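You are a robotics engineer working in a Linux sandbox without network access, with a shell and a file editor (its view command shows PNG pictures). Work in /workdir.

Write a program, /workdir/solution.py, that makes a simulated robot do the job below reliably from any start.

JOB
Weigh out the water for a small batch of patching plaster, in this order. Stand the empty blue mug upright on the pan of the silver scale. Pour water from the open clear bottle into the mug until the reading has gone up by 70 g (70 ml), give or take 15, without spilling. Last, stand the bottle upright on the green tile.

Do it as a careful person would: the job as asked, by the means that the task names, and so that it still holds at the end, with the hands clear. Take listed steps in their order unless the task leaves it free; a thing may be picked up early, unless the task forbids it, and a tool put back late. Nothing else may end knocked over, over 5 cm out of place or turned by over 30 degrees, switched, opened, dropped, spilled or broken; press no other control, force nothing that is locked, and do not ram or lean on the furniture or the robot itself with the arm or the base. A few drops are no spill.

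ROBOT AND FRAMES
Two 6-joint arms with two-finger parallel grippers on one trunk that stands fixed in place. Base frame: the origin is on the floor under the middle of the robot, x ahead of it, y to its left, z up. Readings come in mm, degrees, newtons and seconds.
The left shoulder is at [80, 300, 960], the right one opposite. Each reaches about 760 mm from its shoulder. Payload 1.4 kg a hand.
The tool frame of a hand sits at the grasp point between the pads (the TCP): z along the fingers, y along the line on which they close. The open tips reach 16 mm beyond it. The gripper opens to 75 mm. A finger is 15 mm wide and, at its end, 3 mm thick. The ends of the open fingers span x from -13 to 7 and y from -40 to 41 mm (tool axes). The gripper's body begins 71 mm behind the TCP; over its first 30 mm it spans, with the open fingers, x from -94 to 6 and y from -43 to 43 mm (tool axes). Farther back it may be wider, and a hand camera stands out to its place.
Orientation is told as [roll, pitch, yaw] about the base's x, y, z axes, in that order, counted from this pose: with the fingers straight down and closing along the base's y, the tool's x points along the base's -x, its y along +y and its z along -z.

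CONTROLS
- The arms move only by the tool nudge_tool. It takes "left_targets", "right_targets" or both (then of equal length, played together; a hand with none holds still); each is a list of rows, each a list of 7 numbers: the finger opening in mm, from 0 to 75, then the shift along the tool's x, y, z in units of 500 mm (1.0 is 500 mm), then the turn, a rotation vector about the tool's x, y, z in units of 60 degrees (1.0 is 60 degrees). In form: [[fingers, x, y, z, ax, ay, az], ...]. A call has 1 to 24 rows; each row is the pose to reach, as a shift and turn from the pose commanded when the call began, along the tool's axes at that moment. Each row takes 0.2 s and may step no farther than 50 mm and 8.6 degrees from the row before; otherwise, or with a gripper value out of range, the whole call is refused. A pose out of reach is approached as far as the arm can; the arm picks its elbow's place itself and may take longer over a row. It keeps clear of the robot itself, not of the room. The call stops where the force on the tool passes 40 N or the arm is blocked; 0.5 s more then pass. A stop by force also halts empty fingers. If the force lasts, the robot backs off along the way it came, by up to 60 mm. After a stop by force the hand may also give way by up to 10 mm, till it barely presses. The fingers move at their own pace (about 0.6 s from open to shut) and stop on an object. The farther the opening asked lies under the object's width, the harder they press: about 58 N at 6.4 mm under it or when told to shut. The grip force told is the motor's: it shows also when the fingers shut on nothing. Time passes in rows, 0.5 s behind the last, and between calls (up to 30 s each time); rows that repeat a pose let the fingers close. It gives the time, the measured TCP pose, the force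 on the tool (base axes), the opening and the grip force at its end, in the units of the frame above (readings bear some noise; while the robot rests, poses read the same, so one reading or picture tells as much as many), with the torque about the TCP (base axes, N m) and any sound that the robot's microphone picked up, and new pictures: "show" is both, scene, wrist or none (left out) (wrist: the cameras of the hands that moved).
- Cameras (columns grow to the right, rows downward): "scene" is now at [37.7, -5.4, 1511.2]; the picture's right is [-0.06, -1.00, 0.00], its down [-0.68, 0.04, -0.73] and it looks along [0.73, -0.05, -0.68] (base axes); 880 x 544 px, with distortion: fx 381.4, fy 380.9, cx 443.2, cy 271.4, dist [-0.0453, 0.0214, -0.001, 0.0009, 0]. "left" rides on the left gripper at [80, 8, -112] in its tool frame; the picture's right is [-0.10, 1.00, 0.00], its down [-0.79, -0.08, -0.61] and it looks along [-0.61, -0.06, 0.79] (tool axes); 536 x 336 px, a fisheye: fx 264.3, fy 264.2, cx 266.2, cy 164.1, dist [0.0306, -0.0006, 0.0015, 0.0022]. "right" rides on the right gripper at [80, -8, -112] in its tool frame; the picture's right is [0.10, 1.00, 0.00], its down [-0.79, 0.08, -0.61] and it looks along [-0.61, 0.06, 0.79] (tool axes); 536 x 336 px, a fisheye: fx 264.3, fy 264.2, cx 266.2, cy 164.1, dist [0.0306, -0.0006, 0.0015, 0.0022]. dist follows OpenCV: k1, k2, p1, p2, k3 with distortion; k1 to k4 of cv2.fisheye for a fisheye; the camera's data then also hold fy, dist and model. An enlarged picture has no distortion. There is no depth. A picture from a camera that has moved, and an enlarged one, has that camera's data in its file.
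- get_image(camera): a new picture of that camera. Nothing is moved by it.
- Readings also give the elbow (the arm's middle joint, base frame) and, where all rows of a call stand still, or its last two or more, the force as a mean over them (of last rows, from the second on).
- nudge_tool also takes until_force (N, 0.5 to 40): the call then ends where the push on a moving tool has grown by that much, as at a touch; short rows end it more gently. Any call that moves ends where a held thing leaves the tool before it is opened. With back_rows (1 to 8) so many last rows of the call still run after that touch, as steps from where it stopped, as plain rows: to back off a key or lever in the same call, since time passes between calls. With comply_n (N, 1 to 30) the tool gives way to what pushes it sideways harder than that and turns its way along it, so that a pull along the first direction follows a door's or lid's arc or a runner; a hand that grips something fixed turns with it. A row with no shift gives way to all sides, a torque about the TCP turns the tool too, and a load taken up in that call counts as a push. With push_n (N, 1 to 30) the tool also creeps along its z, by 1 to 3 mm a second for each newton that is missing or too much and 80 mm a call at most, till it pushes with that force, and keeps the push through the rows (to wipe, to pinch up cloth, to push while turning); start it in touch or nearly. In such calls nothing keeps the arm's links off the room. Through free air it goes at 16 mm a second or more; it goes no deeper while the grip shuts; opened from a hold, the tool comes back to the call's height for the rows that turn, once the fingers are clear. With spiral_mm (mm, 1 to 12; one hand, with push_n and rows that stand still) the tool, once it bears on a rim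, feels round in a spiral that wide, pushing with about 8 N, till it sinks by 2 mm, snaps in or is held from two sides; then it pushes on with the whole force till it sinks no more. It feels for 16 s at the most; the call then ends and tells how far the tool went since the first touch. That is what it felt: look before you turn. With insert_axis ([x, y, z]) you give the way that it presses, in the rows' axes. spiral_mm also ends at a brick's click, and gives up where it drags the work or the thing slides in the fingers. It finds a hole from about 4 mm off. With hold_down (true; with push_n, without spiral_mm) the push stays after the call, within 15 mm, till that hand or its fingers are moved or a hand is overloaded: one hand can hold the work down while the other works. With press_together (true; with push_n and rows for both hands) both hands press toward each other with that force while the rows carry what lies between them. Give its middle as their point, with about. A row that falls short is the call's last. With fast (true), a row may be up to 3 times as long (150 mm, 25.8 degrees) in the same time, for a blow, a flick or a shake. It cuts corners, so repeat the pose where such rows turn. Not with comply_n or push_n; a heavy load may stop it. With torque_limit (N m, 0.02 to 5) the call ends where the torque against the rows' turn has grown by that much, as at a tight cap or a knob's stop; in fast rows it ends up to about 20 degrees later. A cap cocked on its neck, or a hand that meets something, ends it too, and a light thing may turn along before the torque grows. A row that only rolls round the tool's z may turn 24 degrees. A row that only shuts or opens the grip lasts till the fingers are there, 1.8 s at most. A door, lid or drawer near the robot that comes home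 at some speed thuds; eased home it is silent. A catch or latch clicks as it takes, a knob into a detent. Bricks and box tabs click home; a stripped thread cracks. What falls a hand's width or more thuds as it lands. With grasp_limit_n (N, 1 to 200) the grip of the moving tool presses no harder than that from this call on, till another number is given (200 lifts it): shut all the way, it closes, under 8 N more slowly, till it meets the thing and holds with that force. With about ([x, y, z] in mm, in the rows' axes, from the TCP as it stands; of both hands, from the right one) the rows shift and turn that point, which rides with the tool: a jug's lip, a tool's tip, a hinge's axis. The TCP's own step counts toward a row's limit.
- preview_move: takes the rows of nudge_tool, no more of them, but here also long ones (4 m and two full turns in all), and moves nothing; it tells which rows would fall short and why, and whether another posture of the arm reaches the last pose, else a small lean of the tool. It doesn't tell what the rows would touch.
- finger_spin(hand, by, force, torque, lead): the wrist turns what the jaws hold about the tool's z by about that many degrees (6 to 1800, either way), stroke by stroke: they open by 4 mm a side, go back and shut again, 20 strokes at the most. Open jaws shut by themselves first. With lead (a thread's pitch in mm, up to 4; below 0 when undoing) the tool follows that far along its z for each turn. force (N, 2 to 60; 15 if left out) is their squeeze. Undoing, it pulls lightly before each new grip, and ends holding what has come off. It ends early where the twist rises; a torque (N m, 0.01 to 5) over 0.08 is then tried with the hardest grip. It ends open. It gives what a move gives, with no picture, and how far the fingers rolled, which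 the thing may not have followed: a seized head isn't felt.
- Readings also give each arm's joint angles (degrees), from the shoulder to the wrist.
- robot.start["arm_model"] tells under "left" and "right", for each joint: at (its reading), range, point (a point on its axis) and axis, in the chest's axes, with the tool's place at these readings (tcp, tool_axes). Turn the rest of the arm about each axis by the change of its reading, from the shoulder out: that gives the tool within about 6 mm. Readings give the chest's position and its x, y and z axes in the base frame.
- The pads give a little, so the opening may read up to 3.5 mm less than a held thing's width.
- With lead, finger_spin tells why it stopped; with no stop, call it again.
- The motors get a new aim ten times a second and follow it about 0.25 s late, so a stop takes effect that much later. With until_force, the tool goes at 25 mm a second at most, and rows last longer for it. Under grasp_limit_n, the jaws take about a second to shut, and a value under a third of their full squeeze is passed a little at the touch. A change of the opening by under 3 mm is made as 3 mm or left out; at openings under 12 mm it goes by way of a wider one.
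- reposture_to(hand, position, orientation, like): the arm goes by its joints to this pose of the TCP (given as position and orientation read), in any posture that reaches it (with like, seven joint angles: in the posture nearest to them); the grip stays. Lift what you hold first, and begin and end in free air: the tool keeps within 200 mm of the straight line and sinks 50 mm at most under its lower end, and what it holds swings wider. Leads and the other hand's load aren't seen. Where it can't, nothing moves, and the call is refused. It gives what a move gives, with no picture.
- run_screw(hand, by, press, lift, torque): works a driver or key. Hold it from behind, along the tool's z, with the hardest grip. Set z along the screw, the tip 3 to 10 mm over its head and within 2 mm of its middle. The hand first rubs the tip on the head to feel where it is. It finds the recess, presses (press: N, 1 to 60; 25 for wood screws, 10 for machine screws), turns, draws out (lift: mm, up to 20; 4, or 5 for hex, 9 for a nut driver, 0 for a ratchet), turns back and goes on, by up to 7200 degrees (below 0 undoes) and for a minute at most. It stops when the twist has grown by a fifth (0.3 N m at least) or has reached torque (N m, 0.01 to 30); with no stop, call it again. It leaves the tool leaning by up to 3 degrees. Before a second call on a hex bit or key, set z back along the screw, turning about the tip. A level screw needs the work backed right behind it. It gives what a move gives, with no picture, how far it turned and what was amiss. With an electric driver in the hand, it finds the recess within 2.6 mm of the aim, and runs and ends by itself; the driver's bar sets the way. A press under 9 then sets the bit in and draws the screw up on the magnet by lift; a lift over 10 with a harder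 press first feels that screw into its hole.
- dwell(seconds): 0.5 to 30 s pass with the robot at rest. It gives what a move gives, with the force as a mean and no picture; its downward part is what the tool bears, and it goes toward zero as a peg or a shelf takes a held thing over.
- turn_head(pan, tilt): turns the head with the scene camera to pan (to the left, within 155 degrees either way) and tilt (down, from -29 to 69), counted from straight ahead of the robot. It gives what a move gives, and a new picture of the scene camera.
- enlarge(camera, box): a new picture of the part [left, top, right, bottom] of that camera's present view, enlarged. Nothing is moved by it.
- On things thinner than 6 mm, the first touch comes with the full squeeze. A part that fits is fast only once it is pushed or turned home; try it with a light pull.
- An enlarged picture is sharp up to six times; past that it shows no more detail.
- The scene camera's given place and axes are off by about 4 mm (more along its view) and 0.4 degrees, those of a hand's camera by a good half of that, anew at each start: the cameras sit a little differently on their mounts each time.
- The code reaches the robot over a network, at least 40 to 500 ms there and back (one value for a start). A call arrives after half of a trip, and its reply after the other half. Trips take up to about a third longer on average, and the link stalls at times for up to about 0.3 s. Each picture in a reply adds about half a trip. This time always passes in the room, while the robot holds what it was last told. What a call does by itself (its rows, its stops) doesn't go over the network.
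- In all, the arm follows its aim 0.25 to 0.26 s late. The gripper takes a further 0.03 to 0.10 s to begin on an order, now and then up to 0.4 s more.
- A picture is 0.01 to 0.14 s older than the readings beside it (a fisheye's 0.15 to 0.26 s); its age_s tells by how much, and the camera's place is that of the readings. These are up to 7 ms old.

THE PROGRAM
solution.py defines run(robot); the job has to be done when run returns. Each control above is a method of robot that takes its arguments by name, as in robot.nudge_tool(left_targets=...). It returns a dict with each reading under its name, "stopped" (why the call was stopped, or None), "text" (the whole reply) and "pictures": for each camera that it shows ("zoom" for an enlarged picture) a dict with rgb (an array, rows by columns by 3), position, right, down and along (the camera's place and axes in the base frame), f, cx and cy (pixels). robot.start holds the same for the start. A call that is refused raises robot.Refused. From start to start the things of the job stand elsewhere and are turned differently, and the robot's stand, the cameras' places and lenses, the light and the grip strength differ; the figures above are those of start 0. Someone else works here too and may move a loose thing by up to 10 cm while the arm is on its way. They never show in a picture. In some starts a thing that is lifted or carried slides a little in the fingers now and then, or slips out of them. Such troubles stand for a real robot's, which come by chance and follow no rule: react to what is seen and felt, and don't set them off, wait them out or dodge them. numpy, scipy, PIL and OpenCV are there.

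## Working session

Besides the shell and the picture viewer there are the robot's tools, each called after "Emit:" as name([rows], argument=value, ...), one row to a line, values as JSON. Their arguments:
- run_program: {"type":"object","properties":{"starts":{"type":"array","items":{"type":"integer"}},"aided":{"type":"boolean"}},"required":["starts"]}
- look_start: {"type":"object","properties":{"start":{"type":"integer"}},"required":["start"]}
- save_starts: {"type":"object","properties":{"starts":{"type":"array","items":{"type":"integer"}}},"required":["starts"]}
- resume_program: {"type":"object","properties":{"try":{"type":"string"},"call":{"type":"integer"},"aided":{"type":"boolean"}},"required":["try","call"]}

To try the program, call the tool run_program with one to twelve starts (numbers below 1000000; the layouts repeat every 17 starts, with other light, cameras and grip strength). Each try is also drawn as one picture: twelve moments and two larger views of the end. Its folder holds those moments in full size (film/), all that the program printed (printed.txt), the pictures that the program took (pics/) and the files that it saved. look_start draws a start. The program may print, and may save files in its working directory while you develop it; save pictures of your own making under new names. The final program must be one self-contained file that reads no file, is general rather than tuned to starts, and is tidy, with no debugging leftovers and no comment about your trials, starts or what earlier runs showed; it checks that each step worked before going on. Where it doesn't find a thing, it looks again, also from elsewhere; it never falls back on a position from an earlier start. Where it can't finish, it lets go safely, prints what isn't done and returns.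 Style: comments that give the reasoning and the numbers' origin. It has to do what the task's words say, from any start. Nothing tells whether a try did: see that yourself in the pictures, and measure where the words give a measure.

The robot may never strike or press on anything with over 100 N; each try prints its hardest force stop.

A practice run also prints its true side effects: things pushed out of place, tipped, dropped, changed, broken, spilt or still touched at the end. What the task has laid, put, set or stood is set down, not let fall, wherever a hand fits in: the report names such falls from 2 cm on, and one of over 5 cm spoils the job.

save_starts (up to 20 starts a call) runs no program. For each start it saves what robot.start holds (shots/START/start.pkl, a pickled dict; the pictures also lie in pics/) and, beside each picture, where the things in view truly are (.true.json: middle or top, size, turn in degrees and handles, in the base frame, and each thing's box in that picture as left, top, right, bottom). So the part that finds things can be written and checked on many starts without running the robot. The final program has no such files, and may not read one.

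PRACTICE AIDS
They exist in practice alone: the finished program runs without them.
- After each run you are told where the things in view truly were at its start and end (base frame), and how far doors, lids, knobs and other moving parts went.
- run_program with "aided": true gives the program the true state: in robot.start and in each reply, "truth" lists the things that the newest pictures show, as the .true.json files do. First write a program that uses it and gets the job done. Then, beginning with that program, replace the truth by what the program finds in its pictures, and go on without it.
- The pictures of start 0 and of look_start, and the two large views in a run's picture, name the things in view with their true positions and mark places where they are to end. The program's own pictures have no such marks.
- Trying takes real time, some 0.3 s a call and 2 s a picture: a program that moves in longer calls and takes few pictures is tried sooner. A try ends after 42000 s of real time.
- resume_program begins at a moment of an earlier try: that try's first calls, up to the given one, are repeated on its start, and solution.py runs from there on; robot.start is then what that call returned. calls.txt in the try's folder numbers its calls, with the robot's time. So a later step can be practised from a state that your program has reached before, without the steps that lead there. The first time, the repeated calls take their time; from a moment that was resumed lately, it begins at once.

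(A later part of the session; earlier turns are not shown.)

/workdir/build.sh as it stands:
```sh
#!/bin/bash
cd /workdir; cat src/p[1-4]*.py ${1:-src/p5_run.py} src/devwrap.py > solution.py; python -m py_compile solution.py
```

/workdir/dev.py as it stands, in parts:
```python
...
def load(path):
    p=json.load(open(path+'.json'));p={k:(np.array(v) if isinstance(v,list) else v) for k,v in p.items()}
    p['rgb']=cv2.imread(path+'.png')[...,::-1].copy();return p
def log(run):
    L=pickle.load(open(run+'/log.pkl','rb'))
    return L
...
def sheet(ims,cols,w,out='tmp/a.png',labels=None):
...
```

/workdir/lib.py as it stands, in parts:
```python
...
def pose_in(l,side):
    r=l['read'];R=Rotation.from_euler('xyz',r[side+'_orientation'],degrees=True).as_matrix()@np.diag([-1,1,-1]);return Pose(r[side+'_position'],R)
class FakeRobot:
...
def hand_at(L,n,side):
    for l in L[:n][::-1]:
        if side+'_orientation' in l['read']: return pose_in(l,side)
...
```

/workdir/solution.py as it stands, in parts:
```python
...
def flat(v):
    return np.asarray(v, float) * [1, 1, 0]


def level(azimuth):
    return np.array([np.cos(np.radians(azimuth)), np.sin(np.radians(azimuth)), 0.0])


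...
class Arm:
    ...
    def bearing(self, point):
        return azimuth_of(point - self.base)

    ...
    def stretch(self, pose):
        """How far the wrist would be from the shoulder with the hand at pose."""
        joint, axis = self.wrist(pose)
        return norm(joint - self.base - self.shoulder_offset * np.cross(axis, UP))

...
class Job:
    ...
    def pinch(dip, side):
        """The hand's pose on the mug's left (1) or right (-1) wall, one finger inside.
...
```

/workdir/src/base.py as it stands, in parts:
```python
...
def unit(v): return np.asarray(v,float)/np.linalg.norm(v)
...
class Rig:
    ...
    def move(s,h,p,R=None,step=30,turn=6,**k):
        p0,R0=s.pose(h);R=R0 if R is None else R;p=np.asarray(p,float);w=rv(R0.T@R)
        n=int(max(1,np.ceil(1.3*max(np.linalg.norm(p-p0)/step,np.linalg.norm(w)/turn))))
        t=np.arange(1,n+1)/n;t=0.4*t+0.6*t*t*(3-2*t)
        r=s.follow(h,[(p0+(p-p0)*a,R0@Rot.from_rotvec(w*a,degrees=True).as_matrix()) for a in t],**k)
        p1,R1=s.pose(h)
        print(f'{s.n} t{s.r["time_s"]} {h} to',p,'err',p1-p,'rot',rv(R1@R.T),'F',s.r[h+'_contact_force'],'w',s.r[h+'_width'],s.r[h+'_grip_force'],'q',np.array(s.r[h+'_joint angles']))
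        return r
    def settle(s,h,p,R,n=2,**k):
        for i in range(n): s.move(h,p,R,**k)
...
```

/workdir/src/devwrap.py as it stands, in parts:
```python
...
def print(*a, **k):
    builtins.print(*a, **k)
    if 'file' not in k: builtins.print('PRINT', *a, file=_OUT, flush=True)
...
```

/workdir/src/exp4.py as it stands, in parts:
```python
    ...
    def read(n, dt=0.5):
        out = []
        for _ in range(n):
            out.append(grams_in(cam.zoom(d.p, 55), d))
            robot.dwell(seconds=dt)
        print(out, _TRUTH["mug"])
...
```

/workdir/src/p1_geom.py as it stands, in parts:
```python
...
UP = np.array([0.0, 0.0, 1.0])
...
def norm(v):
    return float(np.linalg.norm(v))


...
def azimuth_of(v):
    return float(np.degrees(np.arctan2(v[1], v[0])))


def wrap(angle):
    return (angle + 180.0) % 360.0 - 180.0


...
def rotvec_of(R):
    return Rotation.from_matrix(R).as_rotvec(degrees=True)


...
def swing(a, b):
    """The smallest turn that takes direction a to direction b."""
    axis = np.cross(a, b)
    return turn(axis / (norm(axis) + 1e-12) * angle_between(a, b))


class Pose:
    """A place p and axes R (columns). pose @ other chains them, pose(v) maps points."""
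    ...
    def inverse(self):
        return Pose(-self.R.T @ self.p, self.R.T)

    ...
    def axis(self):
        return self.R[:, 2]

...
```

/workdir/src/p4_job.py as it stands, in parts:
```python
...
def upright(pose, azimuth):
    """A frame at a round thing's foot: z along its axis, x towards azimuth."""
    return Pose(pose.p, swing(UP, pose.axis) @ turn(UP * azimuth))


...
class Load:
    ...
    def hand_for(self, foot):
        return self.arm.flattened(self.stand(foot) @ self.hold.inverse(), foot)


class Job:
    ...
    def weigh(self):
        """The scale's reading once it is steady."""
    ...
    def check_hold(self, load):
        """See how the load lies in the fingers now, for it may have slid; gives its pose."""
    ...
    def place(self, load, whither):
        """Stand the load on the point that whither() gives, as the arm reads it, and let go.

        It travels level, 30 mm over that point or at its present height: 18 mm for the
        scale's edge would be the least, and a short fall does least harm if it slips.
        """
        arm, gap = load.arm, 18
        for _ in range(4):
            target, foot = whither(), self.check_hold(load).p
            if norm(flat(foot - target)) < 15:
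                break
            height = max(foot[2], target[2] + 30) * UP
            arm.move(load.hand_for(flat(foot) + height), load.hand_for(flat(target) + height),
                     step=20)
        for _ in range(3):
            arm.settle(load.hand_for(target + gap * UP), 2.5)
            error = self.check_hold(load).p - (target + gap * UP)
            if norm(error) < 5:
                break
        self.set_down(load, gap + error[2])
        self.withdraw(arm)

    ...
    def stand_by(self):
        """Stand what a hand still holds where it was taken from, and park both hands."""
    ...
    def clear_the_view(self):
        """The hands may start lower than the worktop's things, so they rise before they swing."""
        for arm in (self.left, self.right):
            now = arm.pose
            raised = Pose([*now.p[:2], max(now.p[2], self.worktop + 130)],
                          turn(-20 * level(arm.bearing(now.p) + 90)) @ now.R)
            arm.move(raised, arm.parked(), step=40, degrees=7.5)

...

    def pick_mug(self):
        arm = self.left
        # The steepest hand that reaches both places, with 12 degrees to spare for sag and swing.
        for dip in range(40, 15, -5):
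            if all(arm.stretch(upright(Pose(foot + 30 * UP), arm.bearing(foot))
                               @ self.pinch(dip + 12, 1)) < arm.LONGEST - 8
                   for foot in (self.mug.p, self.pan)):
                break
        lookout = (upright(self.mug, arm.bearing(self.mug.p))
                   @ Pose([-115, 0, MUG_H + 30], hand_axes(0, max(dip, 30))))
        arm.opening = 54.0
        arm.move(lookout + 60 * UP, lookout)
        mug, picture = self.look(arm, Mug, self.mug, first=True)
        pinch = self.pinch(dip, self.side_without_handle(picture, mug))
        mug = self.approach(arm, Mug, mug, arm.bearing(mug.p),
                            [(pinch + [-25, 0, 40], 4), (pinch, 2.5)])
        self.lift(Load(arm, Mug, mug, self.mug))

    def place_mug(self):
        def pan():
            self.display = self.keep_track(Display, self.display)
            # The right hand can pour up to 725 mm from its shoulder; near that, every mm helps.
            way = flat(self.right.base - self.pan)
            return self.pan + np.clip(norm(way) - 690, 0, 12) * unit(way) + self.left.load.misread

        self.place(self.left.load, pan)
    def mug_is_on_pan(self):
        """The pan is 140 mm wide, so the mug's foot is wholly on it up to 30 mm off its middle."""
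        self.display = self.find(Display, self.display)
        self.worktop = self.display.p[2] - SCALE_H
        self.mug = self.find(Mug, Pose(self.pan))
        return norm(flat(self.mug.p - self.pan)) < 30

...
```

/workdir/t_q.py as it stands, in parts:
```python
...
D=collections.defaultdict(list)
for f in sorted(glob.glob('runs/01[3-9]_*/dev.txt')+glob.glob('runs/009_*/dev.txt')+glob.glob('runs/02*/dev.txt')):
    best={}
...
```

```bash
cd /workdir; for n in 300 301; do sed -n '/pick_mug\/move/,/withdraw/p' runs/020_start$n/dev.txt | grep -v Display | head -32 | cut -c1-165 | sed 's/next_step.//'; echo; done
```

```text
8 t 16.6 pick_mug/move l 18 [ 453.9  244.7 1020.6] F [-0.1 -0.1  2.2] w 54.1 0.1 q [126.   6.  90.  -0.]
    9 pick_mug/look/zoom Mug [558.1 213.  872.6] axis [5.2 3.5] tilt 6.3 q 0.95 err [  3.2  -3.9 -22.2] truetilt 0
10 t 19.4 pick_mug/approach/settle/move l 9 [545.8 261.8 996.1] F [-3.7 -1.2 -0.1] w 54.1 0.0 q [116.  -7.  80.  -0.]
11 t 20.2 pick_mug/approach/settle/move l 1 [ 550.8  261.7 1004.8] F [-5.1 -0.5 -2.6] w 54.1 0.1 q [115.  -8.  80.   0.]
    12 pick_mug/approach/look/zoom Mug [559.5 212.6 882.2] axis [5.9 3.6] tilt 6.9 q 0.99 err [  5.2  -4.3 -12.7] truetilt 0
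13 t 21.3 pick_mug/approach/settle/move l 1 [ 553.1  263.2 1014. ] F [-4.4  1.  -1.9] w 54.1 0.1 q [112.  -4.  80.   1.]
    14 pick_mug/approach/look/zoom Mug [557.7 212.  882. ] axis [6.1 3.5] tilt 7.0 q 0.96 err [  3.4  -4.9 -12.9] truetilt 0
15 t 23.2 pick_mug/approach/settle/move l 5 [573.8 256.4 974.3] F [-1.4 -0.1  0.8] w 54.1 0.1 q [112. -11.  81.   1.]
16 t 24.0 pick_mug/approach/settle/move l 1 [571.5 255.4 970.4] F [3.6 0.8 1. ] w 54.1 0.1 q [113. -12.  81.   1.]
    17 pick_mug/approach/look/zoom Mug [561.2 212.5 883. ] axis [5.2 3.9] tilt 6.5 q 0.98 err [  6.3  -4.1 -11.8] truetilt 0
18 t 25.1 pick_mug/approach/settle/move l 1 [574.6 255.1 971.9] F [-0.4  0.9  1.8] w 54.1 0.1 q [113. -14.  81.   1.]
    19 pick_mug/approach/look/zoom Mug [561.7 212.4 883.5] axis [5.  4.2] tilt 6.6 q 0.96 err [  6.6  -3.9 -11.3] truetilt 0
20 t 27.4 pick_mug/lift/fingers l 5 [574.9 254.9 971.6] F [ 1.3 -0.1  2.5] w 8.2 53.1 q [113. -14.  81.   1.]
21 t 29.0 pick_mug/lift/bear l 5 [580.7 254.2 975.8] F [3.  1.1 1.4] w 6.8 52.8 q [114. -18.  81.   1.]
22 t 30.4 pick_mug/lift/move l 4 [579.  254.7 977.3] F [-0.6  0.9 -6.3] w 6.8 53.2 q [111. -12.  81.   1.]
    23 pick_mug/lift/insist_on_hold/check_hold/zoom Mug [570.8 213.6 887.5] axis [3.1 3.3] tilt 4.5 q 0.91 err [  7.3  -3.8 -11.2] truetilt 2
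    25 place_mug/place/check_hold/zoom Mug [570.8 213.6 887.6] axis [3.1 3.2] tilt 4.5 q 0.93 err [  7.4  -3.9 -11.1] truetilt 2
26 t 33.1 place_mug/place/move l 17 [ 598.5  244.1 1054.5] F [-0.6  0.8 -0.1] w 0.0 40.9 q [98. -1. 81.  2.]
  !! 26 stopped in row 5 (left hand): the held thing left the tool; the commanded pose is now the measured one []
PRINT Looking afresh, because the left arm stopped: stopped in row 5 (left hand): the held thing left the tool; the commanded pose is now the measured one.
27 t 34.9 stand_by/fingers l 5 [ 598.5  243.9 1054.5] F [-0.7  0.7  0.6] w 40.1 0.0 q [98. -1. 81.  2.]
28 t 36.7 stand_by/withdraw/move l 6 [ 599.9  243.8 1096.5] F [-2.3  0.5 -3.3] w 40.1 0.1 q [87. 10. 81.  2.]

8 t 16.7 pick_mug/move l 12 [ 392.6  367.2 1020.7] F [ 3.3 -0.1  2.4] w 53.9 0.0 q [123.  26.  92.   0.]
    9 pick_mug/look/zoom Mug [507.5 383.6 906.2] axis [-2.   0.6] tilt 2.1 q 0.94 err [ 1.   3.  11.6] truetilt 0
10 t 19.7 pick_mug/approach/settle/move l 9 [ 479.1  343.  1026.4] F [-3.7  0.9 -1.3] w 53.9 0.0 q [110.  21.  93.   4.]
11 t 20.6 pick_mug/approach/settle/move l 1 [ 485.8  342.5 1029.8] F [-7.   0.5 -3.9] w 53.9 0.0 q [108.  21.  94.   4.]
    12 pick_mug/approach/look/zoom Mug [507.1 380.1 903.1] axis [-1.8  0.9] tilt 2.0 q 0.91 err [ 0.7 -0.3  8.6] truetilt 0
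13 t 22.0 pick_mug/approach/settle/move l 1 [ 484.4  340.1 1027.4] F [-3.8 -0.9 -1.9] w 53.9 0.0 q [108.  22.  94.   5.]
    14 pick_mug/approach/look/zoom Mug [506.6 379.9 903. ] axis [-1.8  0.8] tilt 2.0 q 0.91 err [ 0.2 -0.5  8.5] truetilt 0
15 t 24.1 pick_mug/approach/settle/move l 5 [510.  343.7 992.3] F [ 0.7 -0.4  3.4] w 53.9 0.0 q [110.  14.  94.   5.]
16 t 25.0 pick_mug/approach/settle/move l 1 [509.3 343.5 985.4] F [-0.9 -1.7  1.3] w 53.9 0.0 q [111.  13.  94.   5.]
    17 pick_mug/approach/look/zoom Mug [505.4 381.5 901.8] axis [-1.9  1.1] tilt 2.1 q 0.93 err [-1.1  1.4  7.3] truetilt 0
18 t 26.4 pick_mug/approach/settle/move l 1 [507.8 345.1 981. ] F [ 1.8 -0.2  1.6] w 53.9 0.0 q [111.  12.  93.   4.]
19 t 27.3 pick_mug/approach/settle/move l 1 [507.5 346.2 981.4] F [1.5 0.6 0.3] w 53.9 0.1 q [112.  12.  93.   4.]
20 t 28.2 pick_mug/approach/settle/move l 1 [507.3 346.1 983.9] F [ 3.6 -1.3 -1.7] w 53.9 0.0 q [112.  12.  93.   4.]
    21 pick_mug/approach/look/zoom Mug [505.5 381.6 902.4] axis [-1.7  1.1] tilt 2.1 q 0.89 err [-0.8  1.5  7.8] truetilt 0
22 t 30.8 pick_mug/lift/fingers l 5 [506.8 346.6 984.9] F [-0.2 -0.9  0.6] w 8.4 51.6 q [112.  12.  94.   4.]
23 t 32.3 pick_mug/lift/bear l 4 [512.2 346.1 988.3] F [0.3 0.9 1.1] w 7.5 51.7 q [112.  10.  94.   5.]
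24 t 33.8 pick_mug/lift/move l 4 [ 519.9  346.1 1018.7] F [ 0.5 -0.3  0.7] w 3.5 52.1 q [106.  14.  93.   5.]
    25 pick_mug/lift/insist_on_hold/check_hold/zoom Mug [517.  369.6 938.5] axis [-4.5  9.8] tilt 10.8 q 0.30 err [-5.3  3.9 40.2] truetilt 9
    26 pick_mug/lift/insist_on_hold/check_hold/wide Mug [521.5 365.6 908.2] axis [-3.8 10. ] tilt 10.7 q 0.94 err [-0.2  0.1  9.8] truetilt 9
PRINT Looking afresh, because the mug has slid in the fingers.
    27 stand_by/place/check_hold/zoom Mug [521.8 366.  908.9] axis [-4.5  9.8] tilt 10.8 q 0.91 err [-0.4  0.3 10.6] truetilt 9
28 t 36.6 stand_by/place/move l 5 [ 503.1  341.1 1031.6] F [ 6.3  0.5 -1.3] w 3.2 51.4 q [104.  21.  94.  -5.]
    29 stand_by/place/check_hold/zoom Mug [502.  377.5 925.6] axis [-0.2  1.5] tilt 1.5 q 0.92 err [-0.6  2.   8.1] truetilt 2
30 t 37.8 stand_by/place/settle/move l 1 [ 500.7  345.3 1023.1] F [ 5.5  0.2 -1.1] w 3.2 52.6 q [107.  18.  94.  -5.]
31 t 38.7 stand_by/place/settle/move l 1 [ 503.4  346.9 1025.6] F [ 1.9  0.6 -2.2] w 3.2 51.7 q [108.  17.  95.  -5.]
32 t 39.6 stand_by/place/settle/move l 1 [ 504.6  346.3 1026.3] F [ 6.1 -0.5 -2.5] w 3.2 52.3 q [108.  16.  95.  -5.]
    33 stand_by/place/check_hold/zoom Mug [506.6 383.2 920.9] axis [-2.3  0.7] tilt 2.4 q 0.91 err [-0.1 -1.1  8.3] truetilt 0
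34 t 41.0 stand_by/place/set_down l 2 [ 504.7  346.4 1024.6] F [6.6 0.8 0.6] w 3.2 51.7 q [108.  16.  95.  -5.]
35 t 42.1 stand_by/place/set_down l 2 [ 504.6  345.7 1020. ] F [4.4 0.8 0.1] w 3.2 52.3 q [109.  15.  95.  -5.]
36 t 43.2 stand_by/place/set_down l 2 [ 503.6  346.4 1016.4] F [ 3.  -0.4 -1.3] w 3.2 52.0 q [110.  14.  95.  -5.]
37 t 44.2 stand_by/place/set_down l 2 [ 504.2  345.9 1013.9] F [ 2.9  0.3 -1.1] w 3.2 52.2 q [111.  13.  95.  -5.]
38 t 45.3 stand_by/place/set_down l 2 [ 504.1  345.8 1011.2] F [ 0.9  1.  -0.2] w 3.2 52.0 q [111.  12.  95.  -5.]
```

```bash
cd /workdir && cat > t_grip.py <<'E'
import glob,sys
from lib import *
# per mug grasp: dip, width, force, tcp in the true mug frame, handle angle, turn in the fingers later
for r in sorted(glob.glob('runs/01[3-6]_*')+glob.glob('runs/02*')):
    try: L=log(r)
    except Exception: continue
    for i,l in enumerate(L):
        if l['tag'].endswith('pick_mug/lift/fingers') and l['truth']:
            h=pose_in(l,'left');T=l['truth']['mug']
            f=[x for x in L[:i] if x.get('fits')][-1]['fits'][-1];m=Pose(f[1],f[2])
            fr=upright(m,azimuth_of(h.axis));hh=fr.inverse()@h
            dip=-np.degrees(np.arcsin(hh.axis[2]));t0=(h.inverse()@m)
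            out=[];ev=''
            for x in L[i+1:]:
                if 'fingers' in x['tag']: break
                if x['read'].get('stopped'): ev+=' STOP'
                if x.get('fits') and x['fits'][-1][0]=='Mug' and 'check_hold' in x['tag']:
                    g=max(x['fits'],key=lambda f:f[3]);t=hand_at(L,x['n'],'left').inverse()@Pose(g[1],g[2])
                    rv=rotvec_of(swing(t0.axis,t.axis));out.append('(%.0f,%.0f|%.0f)'%(rv[0],rv[1],norm(t(95*UP)-t0(95*UP))))
            print(r[5:].replace('_start',':'),'dip %.0f'%dip,'w',l['read']['left_width'],'F%.0f'%l['read']['left_grip_force'],'tcp',np.round(hh.p),'hdl %.0f'%wrap(T['yaw']-azimuth_of(h.axis)),' '.join(out[::2][:2]+out[-1:]),ev)
E
python t_grip.py
```

```text
020:300 dip 20 w 8.2 F53 tcp [-2. 36. 92.] hdl -11 (-0,-2|2) (-0,-2|2)  STOP
020:301 dip 40 w 8.4 F52 tcp [ -2. -37.  82.] hdl 133 (5,2|6) (5,2|29) (5,2|28) 
020:301 dip 40 w 9.0 F52 tcp [  0. -37.  82.] hdl 118 (0,-1|3) (1,-4|3) (1,-4|3) 
```

```bash
cd /workdir && ls -la runs/016_start204 runs/020_start300 | grep -E "pkl|dev"; sed -n 1,125p runs/019_start300/calls.txt | awk '{printf "%s:%s%s ", $1, substr($4,1,1), ($5?"!":"")}'; echo; ls runs/019_start300/pics | grep png | head -70 | tr '\n' ' '; grep -h "lift/fingers l" runs/01[3-6]*/dev.txt | awk '{print $(NF-8),$(NF-7),$(NF-6),$(NF-5)}' | head -0
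```

```text
-rw-r--r--  1 agent agent   32751 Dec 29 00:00 dev.txt
-rw-r--r--  1 agent agent     40088 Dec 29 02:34 dev.txt
-rw-r--r--  1 agent agent 190088273 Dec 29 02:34 log.pkl
1:n 2:n 3:t 4:e 5:e 6:t 7:e 8:n 9:e 10:n 11:n 12:e 13:n 14:n 15:e 16:e 17:t 18:e 19:n 20:e 21:n 22:n 23:e 24:n 25:e 26:n 27:n 28:n 29:e 30:n 31:e 32:n 33:n 34:n 35:n 36:n 37:n 38:e 39:e 40:t 41:e 42:n 43:e 44:n 45:n 46:e 47:n 48:n 49:e 50:n 51:n 52:e 53:n 54:n 55:n 56:e 57:e 58:e 59:n 60:n 61:n 62:n 63:e 64:e 65:t 66:e 67:n 68:e 69:n 70:n 71:e 72:n 73:n 74:e 75:n 76:n 77:e 78:n 79:n 80:n 81:e 82:e 83:e 84:n 85:n 86:n 87:n 88:e 89:e 90:t 91:e 92:n 93:e 94:n 95:n 96:e 97:n 98:n 99:e 100:n 101:n 102:e 103:n 104:n 105:n 106:n 107:e 108:n 109:n 110:n 111:e 112:n 113:n 114:n 115:e 116:n 117:n 118:n 119:e 120:e 121:e 122:n 123:e 124:e 125:n 
000_left.png 000_right.png 000_scene.png 004_scene.png 005_zoom.png 006_zoom.png 007_scene.png 008_zoom.png 010_zoom.png 014_zoom.png 018_zoom.png 019_zoom.png 020_scene.png 021_zoom.png 023_zoom.png 027_zoom.png 029_zoom.png 034_zoom.png 036_zoom.png 045_zoom.png 046_zoom.png 047_scene.png 048_zoom.png 050_zoom.png 054_zoom.png 057_zoom.png 061_zoom.png 066_zoom.png 067_zoom.png 068_zoom.png 075_zoom.png 076_zoom.png 077_scene.png 078_zoom.png 080_zoom.png 084_zoom.png 088_zoom.png 091_zoom.png 096_zoom.png 097_zoom.png 098_zoom.png 105_zoom.png 106_zoom.png 107_scene.png 108_zoom.png 110_zoom.png 114_zoom.png 117_zoom.png 120_zoom.png 126_zoom.png 130_zoom.png 134_zoom.png 139_zoom.png 140_zoom.png 141_zoom.png 143_zoom.png 144_zoom.png 148_zoom.png 162_zoom.png 163_zoom.png 164_zoom.png 166_zoom.png 167_scene.png 168_zoom.png 169_zoom.png 170_scene.png 171_zoom.png 173_zoom.png 176_zoom.png 182_zoom.png 
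```

```bash
cd /workdir && cp tmp/final_v1.py solution.py && rm -f tmp/a.png && python -c "
from dev import *
import cv2
ns=[34,36,61,66,68,91,96,98,134,139,141,144]
sheet([cv2.imread('runs/019_start300/pics/%03d_zoom.png'%n)[...,::-1].copy() for n in ns],4,320,'tmp/a.png',ns)
"
```

```text
(no output)
```

View /workdir/tmp/a.png

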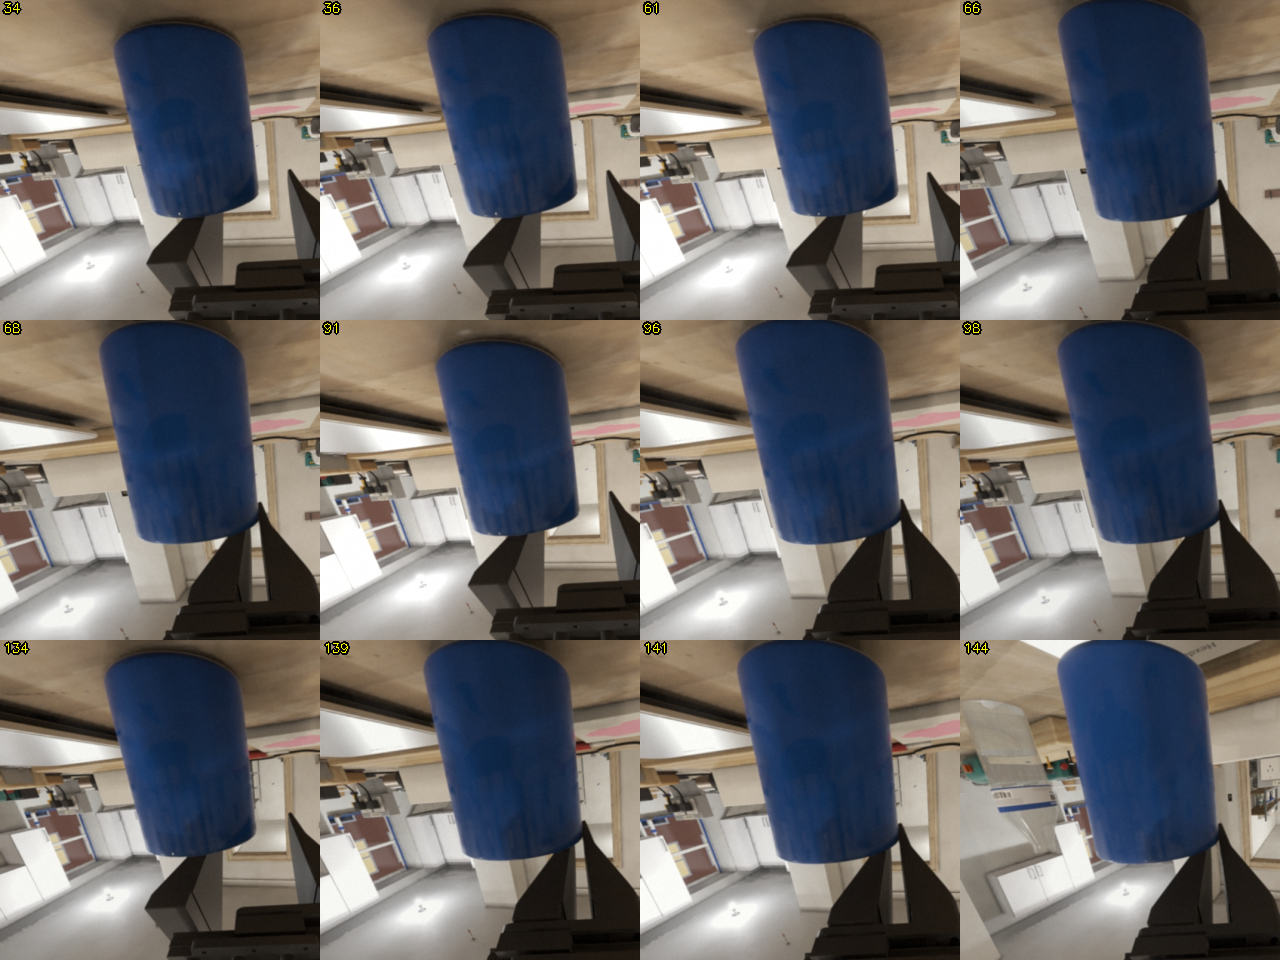

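```bash
cd /workdir; cat > t_dip.py <<'E'
from lib import *
import json
for n in range(17):
    job=Job(FakeRobot(n));arm=job.left
    T={}
    for m in [n]+[k for k in range(100,160) if k%17==n]:
        t=json.load(open(f'shots/{m}/pics/000_scene.true.json'));T.update({x['name']:x for x in (t if isinstance(t,list) else t['things'])})
    if 'mug' not in T or 'tint scale pan' not in T: print(n,'?');continue
    mug=np.array(T['mug']['centre'])-19*level(T['mug']['yaw'])-47*UP;pan=np.array(T['tint scale pan']['top'])
    def st(foot,d,side=1): return arm.stretch(upright(Pose(foot),arm.bearing(foot))@Job.pinch(d,side))
    def mx(foot,side=1): return max([d for d in range(5,70) if st(foot,d,side)<508] or [0])
    for dip in range(40,15,-5):
        if all(st(f+30*UP,dip+12)<500 for f in (mug,pan)): break
    print(n,'Dmug %.0f Dpan %.0f Dright %.0f'%(norm(flat(mug-arm.base)),norm(flat(pan-arm.base)),norm(flat(pan-job.right.base))),'dip',dip,'max at mug',mx(mug),mx(mug+30*UP),'at pan',mx(pan),mx(pan+30*UP),'other side',mx(pan,-1),'pan-20x',mx(pan-20*X),mx(pan-20*X+20*UP))
print(arm.base,arm.pitch_joint,arm.shoulder_offset)
E
python t_dip.py; grep -h "place_mug/place/set_down/fingers" runs/01[3-6]*/dev.txt | sed 's/.*\/fingers l 5//' | sort -t[ -k2 -n | tail -12
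```

```text
0 Dmug 468 Dpan 581 Dright 630 dip 30 max at mug 69 69 at pan 50 47 other side 50 pan-20x 54 51
1 Dmug 507 Dpan 651 Dright 651 dip 20 max at mug 67 63 at pan 35 32 other side 35 pan-20x 39 37
2 Dmug 474 Dpan 694 Dright 617 dip 20 max at mug 69 69 at pan 24 21 other side 24 pan-20x 29 27
3 Dmug 354 Dpan 541 Dright 591 dip 40 max at mug 69 69 at pan 58 54 other side 58 pan-20x 62 59
4 Dmug 503 Dpan 645 Dright 658 dip 20 max at mug 68 64 at pan 37 34 other side 37 pan-20x 41 38
5 Dmug 484 Dpan 594 Dright 594 dip 30 max at mug 69 68 at pan 47 44 other side 47 pan-20x 51 49
6 Dmug 538 Dpan 605 Dright 605 dip 25 max at mug 61 57 at pan 45 42 other side 45 pan-20x 49 46
7 Dmug 511 Dpan 573 Dright 624 dip 30 max at mug 67 63 at pan 52 48 other side 52 pan-20x 55 53
8 Dmug 415 Dpan 569 Dright 569 dip 35 max at mug 69 69 at pan 52 49 other side 52 pan-20x 56 53
9 Dmug 505 Dpan 608 Dright 710 dip 25 max at mug 68 64 at pan 45 41 other side 45 pan-20x 48 46
10 Dmug 502 Dpan 564 Dright 564 dip 35 max at mug 69 64 at pan 53 50 other side 53 pan-20x 57 54
11 Dmug 506 Dpan 657 Dright 701 dip 20 max at mug 68 64 at pan 34 31 other side 34 pan-20x 38 36
12 Dmug 452 Dpan 517 Dright 625 dip 40 max at mug 69 69 at pan 63 59 other side 63 pan-20x 67 64
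13 Dmug 533 Dpan 609 Dright 609 dip 25 max at mug 62 58 at pan 44 41 other side 44 pan-20x 48 46
14 Dmug 421 Dpan 519 Dright 526 dip 40 max at mug 69 69 at pan 63 59 other side 63 pan-20x 66 63
15 Dmug 476 Dpan 656 Dright 701 dip 20 max at mug 69 69 at pan 34 31 other side 34 pan-20x 38 36
16 Dmug 473 Dpan 589 Dright 638 dip 30 max at mug 69 69 at pan 49 45 other side 49 pan-20x 52 50
[ 60.  299.8 960. ] [ -44.     0.5 -240.3] 20.000249998437518
 [631.7 -18.7 992.6] F [ 1.   0.1 -0.4] w 39.7 0.1 q [59. 13. 91.  4.]
 [ 641.3   12.3 1020.8] F [ 4.6 -1.9 -1.6] w 40.3 0.0 q [70.  0. 95.  0.]
 [ 645.5  149.9 1016.6] F [-1.9  0.  -2. ] w 40.0 0.1 q [42. 44. 85. -0.]
 [ 645.8  134.9 1002.7] F [ 2.2 -0.7 -1.4] w 39.9 0.0 q [78.  6. 85.  2.]
 [ 649.4    8.5 1019.1] F [-0.2  0.4 -0.9] w 40.2 0.1 q [69. -2. 95.  0.]
 [ 652.8  141.1 1003.7] F [ 0.4  0.2 -0.7] w 39.9 0.1 q [78.  3. 84.  2.]
 [ 654.1  -50.5 1009. ] F [ 6.7 -2.6  1.1] w 40.3 0.0 q [48. 10. 88. -4.]
 [662.9  25.8 994.2] F [ 5.3 -2.7  0.6] w 39.8 0.1 q [51. 18. 85.  1.]
 [662.9  30.3 996.8] F [ 1.3 -1.3 -0.4] w 40.3 0.1 q [58. 11. 85.  0.]
 [687.1  82.1 992.2] F [ 0.  -0.1 -0.8] w 39.8 0.0 q [46. 22. 82.  3.]
 [688.1  79.5 991.7] F [ 1.4 -1.4 -0.2] w 40.0 0.0 q [56. 11. 82.  4.]
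 [693.2  84.4 993.9] F [ 2.1  0.1 -2.4] w 40.2 0.1 q [46. 21. 83.  1.]
```

```bash
cd /workdir && cp -r src tmp/src_v1 && python - <<'E'
s=open('src/p4_job.py').read()
def sub(a,b):
    global s
    assert s.count(a)==1,a
    s=s.replace(a,b)
sub('''        It travels level, 30 mm over that point or at its present height: 18 mm for the
        scale's edge would be the least, and a short fall does least harm if it slips.
        """
        arm, gap = load.arm, 18
''','''        It travels level, 20 mm over that point or at its present height. That is twice what
        sag and lean take away, and a short fall does least harm if it slips.
        """
        arm, gap = load.arm, 20
''')
sub('''            height = max(foot[2], target[2] + 30) * UP
            arm.move(load.hand_for(flat(foot) + height), load.hand_for(flat(target) + height),
                     step=20)
''','''            height = max(foot[2], target[2] + gap) * UP
            arm.settle(load.hand_for(flat(foot) + height), 5, step=8)
            self.check_hold(load)
            arm.move(load.hand_for(flat(target) + height), step=20)
''')
sub('''    def pick_mug(self):
        arm = self.left
        # The steepest hand that reaches both places, with 12 degrees to spare for sag and swing.
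        for dip in range(40, 15, -5):
            if all(arm.stretch(upright(Pose(foot + 30 * UP), arm.bearing(foot))
                               @ self.pinch(dip + 12, 1)) < arm.LONGEST - 8
                   for foot in (self.mug.p, self.pan)):
                break
''','''    def steepest_pinch(self, foot):
        """The greatest dip at which the left hand reaches a mug 20 mm over foot."""
        arm = self.left
        frame = upright(Pose(foot + 20 * UP), arm.bearing(foot))
        return max((dip for dip in range(15, 60)
                    if arm.stretch(frame @ self.pinch(dip, 1)) < arm.LONGEST), default=15)

    def mug_spot(self):
        """The pan's middle, or up to 14 mm nearer where that lies at the end of an arm's reach.

        The left hand holds the mug well to 670 mm from its shoulder, the right one pours to 725.
        """
        left, right = (norm(flat(self.pan - arm.base)) for arm in (self.left, self.right))
        return self.pan - np.clip(max(left - 640, right - 690), 0, 14) * X

    def pick_mug(self):
        arm = self.left
        # The steeper the hand, the deeper its hold. At the mug, 10 degrees are spared for the
        # readings' error; at the pan none, for there the mug may lean by as much as it lands.
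        dip = np.clip(min(self.steepest_pinch(self.mug.p) - 10,
                          max(self.steepest_pinch(self.mug_spot()), 27)), 20, 40)
''')
sub('''            # The right hand can pour up to 725 mm from its shoulder; near that, every mm helps.
            way = flat(self.right.base - self.pan)
            return self.pan + np.clip(norm(way) - 690, 0, 12) * unit(way) + self.left.load.misread
''','''            return self.mug_spot() + self.left.load.misread
''')
open('src/p4_job.py','w').write(s)
E
cat > src/exp_mug.py <<'E'


def run(robot):
    job = Job(robot)
    job.clear_the_view()
    for k in range(6):
        try:
            job.stand_by()
            if job.mug_is_on_pan():
                print("on pan", job.weigh())
                break
            job.pick_mug()
            job.place_mug()
        except Lost as trouble:
            print(str(trouble)[:70])
            if "standing" in str(trouble):
                break
E
./build.sh src/exp_mug.py
```

```text
(no output)
```

Emit:
run_program(starts=[300,301,157,204,206,304,205,308], aided=true)

```text
start 300: the program ran to its end; ended at 63 s after 57 calls; force stops 0; side effects: none; picture: runs/021_start300/film.png
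truly, at the start (base frame, mm): mug middle [577.0, 213.0, 942.0], turned -21.0 degrees; tint scale pan top [667.0, 50.0, 913.0], turned -90.0 degrees; water bottle middle [718.0, -226.0, 991.0], turned 132.0 degrees; wall tile middle [513.0, -147.0, 899.0], turned 90.0 degrees; water bottle cap middle [629.0, -250.0, 901.0], turned -90.0 degrees; small mixing paddle middle [626.0, -400.0, 908.0], turned -90.0 degrees; tint scale tare button middle [563.0, -5.0, 914.0], slid to -0.0 (shut 0.0, open 2.0); tint scale middle [649.0, 50.0, 904.0], turned -90.0 degrees; right worktop cabinet top drawer middle [744.0, -520.0, 774.0], slid to 0.0 (shut 0.0, open 439.0); middle worktop cabinet drawer middle [744.0, 85.0, 774.0], slid to 0.0 (shut 0.0, open 439.0); proud black screw middle [820.0, -260.0, 948.0], slid to 0.0 (shut 0.0, open 21.0)
truly, at the end (base frame, mm): mug middle [678.0, 41.0, 960.0], turned -19.0 degrees; tint scale pan top [667.0, 50.0, 913.0], turned -90.0 degrees; water bottle middle [718.0, -226.0, 991.0], turned 132.0 degrees; wall tile middle [513.0, -147.0, 899.0], turned 90.0 degrees; small mixing paddle middle [626.0, -400.0, 908.0], turned -90.0 degrees
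truly, parts that move: tint scale tare button slides from 0 (shut) to 2 (open) mm: -0 at the start, -0 to -0 on the way, -0 at the end; right worktop cabinet top drawer slides from 0 (shut) to 439 (open) mm: 0 at the start, 0 to 0 on the way, 0 at the end; middle worktop cabinet drawer slides from 0 (shut) to 439 (open) mm: 0 at the start, 0 to 0 on the way, 0 at the end; proud black screw slides from 0 (shut) to 21 (open) mm: 0 at the start, 0 to 0 on the way, 0 at the end; proud brass screw slides from 0 (shut) to 21 (open) mm: 0 at the start, 0 to 0 on the way, 0 at the end
on pan 300

start 301: the program ran to its end; ended at 62 s after 49 calls; force stops 0; side effects: none; picture: runs/021_start301/film.png
truly, at the start (base frame, mm): mug middle [491.0, 394.0, 942.0], turned 137.0 degrees; tint scale pan top [538.0, 102.0, 913.0], turned -90.0 degrees; water bottle middle [563.0, -40.0, 991.0], turned 162.0 degrees; wall tile middle [432.0, -169.0, 899.0], turned -90.0 degrees; small mixing paddle middle [497.0, -348.0, 908.0], turned -90.0 degrees; water bottle cap middle [500.0, -198.0, 901.0], turned -90.0 degrees; tint scale tare button middle [434.0, 47.0, 914.0], slid to -0.0 (shut 0.0, open 2.0); left worktop cabinet top drawer middle [643.0, 700.0, 773.0], slid to 0.0 (shut 0.0, open 439.0); right worktop cabinet top drawer middle [644.0, -520.0, 774.0], slid to 0.0 (shut 0.0, open 439.0); proud brass screw middle [720.0, -330.0, 948.0], slid to 0.0 (shut 0.0, open 21.0); proud black screw middle [720.0, -260.0, 948.0], slid to 0.0 (shut 0.0, open 21.0)
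truly, at the end (base frame, mm): mug middle [542.0, 123.0, 960.0], turned 105.0 degrees; tint scale pan top [538.0, 102.0, 913.0], turned -90.0 degrees; water bottle middle [563.0, -40.0, 991.0], turned 162.0 degrees; wall tile middle [432.0, -169.0, 899.0], turned -90.0 degrees; small mixing paddle middle [497.0, -348.0, 908.0], turned -90.0 degrees; water bottle cap middle [500.0, -198.0, 901.0], turned -90.0 degrees
truly, parts that move: tint scale tare button slides from 0 (shut) to 2 (open) mm: -0 at the start, -0 to -0 on the way, -0 at the end; left worktop cabinet top drawer slides from 0 (shut) to 439 (open) mm: 0 at the start, 0 to 0 on the way, 0 at the end; right worktop cabinet top drawer slides from 0 (shut) to 439 (open) mm: 0 at the start, 0 to 0 on the way, 0 at the end; proud brass screw slides from 0 (shut) to 21 (open) mm: 0 at the start, 0 to 0 on the way, 0 at the end; proud black screw slides from 0 (shut) to 21 (open) mm: 0 at the start, 0 to 0 on the way, 0 at the end; middle worktop cabinet drawer slides from 0 (shut) to 439 (open) mm: 0 at the start, 0 to 0 on the way, 0 at the end; moisture meter switch slides from 0 (shut) to 14 (open) mm: 0 at the start, 0 to 0 on the way, 0 at the end
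on pan 300

start 157: the program ran to its end; ended at 63 s after 52 calls; force stops 0; side effects: none; picture: runs/021_start157/film.png
truly, at the start (base frame, mm): mug middle [556.0, 229.0, 942.0], turned 87.0 degrees; tint scale pan top [638.0, 14.0, 913.0], turned -90.0 degrees; water bottle middle [699.0, -151.0, 991.0], turned 20.0 degrees; wall tile middle [520.0, -176.0, 899.0], turned -90.0 degrees; water bottle cap middle [600.0, -286.0, 901.0], turned -90.0 degrees; small mixing paddle middle [597.0, -436.0, 908.0], turned -90.0 degrees; tint scale tare button middle [534.0, -41.0, 914.0], slid to -0.0 (shut 0.0, open 2.0); tint scale middle [620.0, 14.0, 904.0], turned -90.0 degrees; right worktop cabinet top drawer middle [744.0, -520.0, 774.0], slid to 0.0 (shut 0.0, open 439.0); middle worktop cabinet drawer middle [744.0, 85.0, 774.0], slid to 0.0 (shut 0.0, open 439.0); proud brass screw middle [820.0, -330.0, 948.0], slid to 0.0 (shut 0.0, open 21.0)
truly, at the end (base frame, mm): mug middle [629.0, 26.0, 960.0], turned 65.0 degrees; tint scale pan top [638.0, 14.0, 913.0], turned -90.0 degrees; water bottle middle [699.0, -151.0, 991.0], turned 20.0 degrees; wall tile middle [520.0, -176.0, 899.0], turned -90.0 degrees; small mixing paddle middle [597.0, -436.0, 908.0], turned -90.0 degrees
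truly, parts that move: tint scale tare button slides from 0 (shut) to 2 (open) mm: -0 at the start, -0 to -0 on the way, -0 at the end; right worktop cabinet top drawer slides from 0 (shut) to 439 (open) mm: 0 at the start, 0 to 0 on the way, 0 at the end; middle worktop cabinet drawer slides from 0 (shut) to 439 (open) mm: 0 at the start, 0 to 0 on the way, 0 at the end; proud brass screw slides from 0 (shut) to 21 (open) mm: 0 at the start, 0 to 0 on the way, 0 at the end; moisture meter switch slides from 0 (shut) to 14 (open) mm: 0 at the start, 0 to 0 on the way, 0 at the end; proud black screw slides from 0 (shut) to 21 (open) mm: 0 at the start, 0 to 0 on the way, 0 at the end
on pan 300

start 204: the program ran to its end; ended at 69 s after 59 calls; force stops 0; side effects: none; picture: runs/021_start204/film.png
truly, at the start (base frame, mm): mug middle [505.0, 241.0, 942.0], turned -175.0 degrees; tint scale pan top [584.0, 50.0, 913.0], turned -90.0 degrees; water bottle middle [569.0, -119.0, 991.0], turned 155.0 degrees; wall tile middle [429.0, -209.0, 899.0], turned -12.0 degrees; water bottle cap middle [546.0, -250.0, 901.0], turned -90.0 degrees; small mixing paddle middle [543.0, -400.0, 908.0], turned -90.0 degrees; tint scale tare button middle [480.0, -5.0, 914.0], slid to -0.0 (shut 0.0, open 2.0); tint scale middle [566.0, 50.0, 904.0], turned -90.0 degrees; right worktop cabinet top drawer middle [644.0, -520.0, 774.0], slid to 0.0 (shut 0.0, open 439.0); proud brass screw middle [720.0, -330.0, 948.0], slid to 0.0 (shut 0.0, open 21.0); proud black screw middle [720.0, -260.0, 948.0], slid to 0.0 (shut 0.0, open 21.0); middle worktop cabinet drawer middle [644.0, 85.0, 774.0], slid to 0.0 (shut 0.0, open 439.0); filled drywall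 patch middle [750.0, 320.0, 901.0], turned -86.0 degrees
truly, at the end (base frame, mm): mug middle [574.0, 46.0, 960.0], turned -179.0 degrees; tint scale pan top [584.0, 50.0, 913.0], turned -90.0 degrees; water bottle middle [569.0, -119.0, 991.0], turned 155.0 degrees; wall tile middle [429.0, -209.0, 899.0], turned -12.0 degrees; small mixing paddle middle [543.0, -400.0, 908.0], turned -90.0 degrees; water bottle cap middle [546.0, -250.0, 901.0], turned -90.0 degrees
truly, parts that move: tint scale tare button slides from 0 (shut) to 2 (open) mm: -0 at the start, -0 to -0 on the way, -0 at the end; right worktop cabinet top drawer slides from 0 (shut) to 439 (open) mm: 0 at the start, 0 to 0 on the way, 0 at the end; proud brass screw slides from 0 (shut) to 21 (open) mm: 0 at the start, 0 to 0 on the way, 0 at the end; proud black screw slides from 0 (shut) to 21 (open) mm: 0 at the start, 0 to 0 on the way, 0 at the end; middle worktop cabinet drawer slides from 0 (shut) to 439 (open) mm: 0 at the start, 0 to 0 on the way, 0 at the end
on pan 342

start 206: the program ran to its end; ended at 86 s after 60 calls; force stops 0; side effects: none; picture: runs/021_start206/film.png
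truly, at the start (base frame, mm): mug middle [533.0, 178.0, 942.0], turned 24.0 degrees; tint scale pan top [638.0, -85.0, 913.0], turned -90.0 degrees; water bottle middle [688.0, -240.0, 991.0], turned 3.0 degrees; wall tile middle [579.0, -264.0, 899.0], turned -83.0 degrees; tint scale tare button middle [534.0, -140.0, 914.0], slid to -0.0 (shut 0.0, open 2.0); tint scale middle [620.0, -85.0, 904.0], turned -90.0 degrees; small mixing paddle middle [597.0, -535.0, 908.0], turned -90.0 degrees; middle worktop cabinet drawer middle [744.0, -115.0, 774.0], slid to 0.0 (shut 0.0, open 439.0); left worktop cabinet top drawer middle [743.0, 500.0, 773.0], slid to 0.0 (shut 0.0, open 439.0)
truly, at the end (base frame, mm): mug middle [642.0, -78.0, 960.0], turned 21.0 degrees; tint scale pan top [638.0, -85.0, 913.0], turned -90.0 degrees; water bottle middle [688.0, -240.0, 991.0], turned 3.0 degrees; wall tile middle [579.0, -264.0, 899.0], turned -83.0 degrees; small mixing paddle middle [597.0, -535.0, 908.0], turned -90.0 degrees; water bottle cap middle [600.0, -385.0, 901.0], turned -90.0 degrees
truly, parts that move: tint scale tare button slides from 0 (shut) to 2 (open) mm: -0 at the start, -0 to -0 on the way, -0 at the end; middle worktop cabinet drawer slides from 0 (shut) to 439 (open) mm: 0 at the start, 0 to 0 on the way, 0 at the end; left worktop cabinet top drawer slides from 0 (shut) to 439 (open) mm: 0 at the start, 0 to 0 on the way, 0 at the end; moisture meter switch slides from 0 (shut) to 14 (open) mm: 0 at the start, 0 to 0 on the way, 0 at the end
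on pan 300

start 304: the program ran to its end; ended at 93 s after 59 calls; force stops 0; side effects: none; picture: runs/021_start304/film.png
truly, at the start (base frame, mm): mug middle [543.0, 261.0, 942.0], turned 58.0 degrees; tint scale pan top [667.0, 50.0, 913.0], turned -90.0 degrees; water bottle middle [711.0, -116.0, 991.0], turned -90.0 degrees; wall tile middle [551.0, -195.0, 899.0], turned 87.0 degrees; water bottle cap middle [629.0, -250.0, 901.0], turned -90.0 degrees; small mixing paddle middle [626.0, -400.0, 908.0], turned -90.0 degrees; tint scale tare button middle [563.0, -5.0, 914.0], slid to -0.0 (shut 0.0, open 2.0); tint scale middle [649.0, 50.0, 904.0], turned -90.0 degrees; right worktop cabinet top drawer middle [744.0, -520.0, 774.0], slid to 0.0 (shut 0.0, open 439.0); proud brass screw middle [820.0, -330.0, 948.0], slid to 0.0 (shut 0.0, open 21.0)
truly, at the end (base frame, mm): mug middle [665.0, 57.0, 960.0], turned 18.0 degrees; tint scale pan top [667.0, 50.0, 913.0], turned -90.0 degrees; water bottle middle [711.0, -116.0, 991.0], turned -90.0 degrees; wall tile middle [551.0, -195.0, 899.0], turned 87.0 degrees; small mixing paddle middle [626.0, -400.0, 908.0], turned -90.0 degrees
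truly, parts that move: tint scale tare button slides from 0 (shut) to 2 (open) mm: -0 at the start, -0 to -0 on the way, -0 at the end; right worktop cabinet top drawer slides from 0 (shut) to 439 (open) mm: 0 at the start, 0 to 0 on the way, 0 at the end; proud brass screw slides from 0 (shut) to 21 (open) mm: 0 at the start, 0 to 0 on the way, 0 at the end; middle worktop cabinet drawer slides from 0 (shut) to 439 (open) mm: 0 at the start, 0 to 0 on the way, 0 at the end
on pan 300

start 205: the program ran to its end; ended at 83 s after 65 calls; force stops 0; side effects: none; picture: runs/021_start205/film.png
truly, at the start (base frame, mm): mug middle [540.0, 207.0, 942.0], turned 155.0 degrees; tint scale pan top [638.0, 0.0, 913.0], turned -90.0 degrees; water bottle middle [675.0, -290.0, 991.0], turned 28.0 degrees; wall tile middle [499.0, -287.0, 899.0], turned -98.0 degrees; water bottle cap middle [600.0, -300.0, 901.0], turned -90.0 degrees; small mixing paddle middle [597.0, -450.0, 908.0], turned -90.0 degrees; tint scale tare button middle [534.0, -55.0, 914.0], slid to -0.0 (shut 0.0, open 2.0); tint scale middle [620.0, 0.0, 904.0], turned -90.0 degrees; proud black screw middle [820.0, -360.0, 948.0], slid to 0.0 (shut 0.0, open 21.0); proud brass screw middle [820.0, -430.0, 948.0], slid to 0.0 (shut 0.0, open 21.0)
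truly, at the end (base frame, mm): mug middle [619.0, 6.0, 960.0], turned 178.0 degrees; tint scale pan top [638.0, 0.0, 913.0], turned -90.0 degrees; water bottle middle [675.0, -290.0, 991.0], turned 28.0 degrees; wall tile middle [499.0, -287.0, 899.0], turned -98.0 degrees; small mixing paddle middle [597.0, -450.0, 908.0], turned -90.0 degrees
truly, parts that move: tint scale tare button slides from 0 (shut) to 2 (open) mm: -0 at the start, -0 to -0 on the way, -0 at the end; proud black screw slides from 0 (shut) to 21 (open) mm: 0 at the start, 0 to 0 on the way, 0 at the end; proud brass screw slides from 0 (shut) to 21 (open) mm: 0 at the start, 0 to 0 on the way, 0 at the end; middle worktop cabinet drawer slides from 0 (shut) to 439 (open) mm: 0 at the start, 0 to 0 on the way, 0 at the end; moisture meter switch slides from 0 (shut) to 14 (open) mm: 0 at the start, 0 to 0 on the way, 0 at the end
the mug isn't where it was seen
on pan 300

start 308: the program ran to its end; ended at 80 s after 60 calls; force stops 0; side effects: none; picture: runs/021_start308/film.png
truly, at the start (base frame, mm): mug middle [533.0, 178.0, 942.0], turned 24.0 degrees; tint scale pan top [638.0, -85.0, 913.0], turned -90.0 degrees; water bottle middle [688.0, -240.0, 991.0], turned 3.0 degrees; wall tile middle [579.0, -264.0, 899.0], turned -83.0 degrees; tint scale tare button middle [534.0, -140.0, 914.0], slid to -0.0 (shut 0.0, open 2.0); water bottle cap middle [600.0, -385.0, 901.0], turned -90.0 degrees; tint scale middle [620.0, -85.0, 904.0], turned -90.0 degrees; small mixing paddle middle [597.0, -535.0, 908.0], turned -90.0 degrees; middle worktop cabinet drawer middle [744.0, -115.0, 774.0], slid to 0.0 (shut 0.0, open 439.0); left worktop cabinet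 top drawer middle [743.0, 500.0, 773.0], slid to 0.0 (shut 0.0, open 439.0)
truly, at the end (base frame, mm): mug middle [642.0, -88.0, 960.0], turned 0.0 degrees; tint scale pan top [638.0, -85.0, 913.0], turned -90.0 degrees; water bottle middle [688.0, -240.0, 991.0], turned 3.0 degrees; wall tile middle [579.0, -264.0, 899.0], turned -83.0 degrees; small mixing paddle middle [597.0, -535.0, 908.0], turned -90.0 degrees; water bottle cap middle [600.0, -385.0, 901.0], turned -90.0 degrees
truly, parts that move: tint scale tare button slides from 0 (shut) to 2 (open) mm: -0 at the start, -0 to -0 on the way, -0 at the end; middle worktop cabinet drawer slides from 0 (shut) to 439 (open) mm: 0 at the start, 0 to 0 on the way, 0 at the end; left worktop cabinet top drawer slides from 0 (shut) to 439 (open) mm: 0 at the start, 0 to 0 on the way, 0 at the end; moisture meter switch slides from 0 (shut) to 14 (open) mm: 0 at the start, 0 to 0 on the way, 0 at the end; proud black screw slides from 0 (shut) to 21 (open) mm: 0 at the start, 0 to 0 on the way, 0 at the end
the mug isn't where it was seen
on pan 300
```

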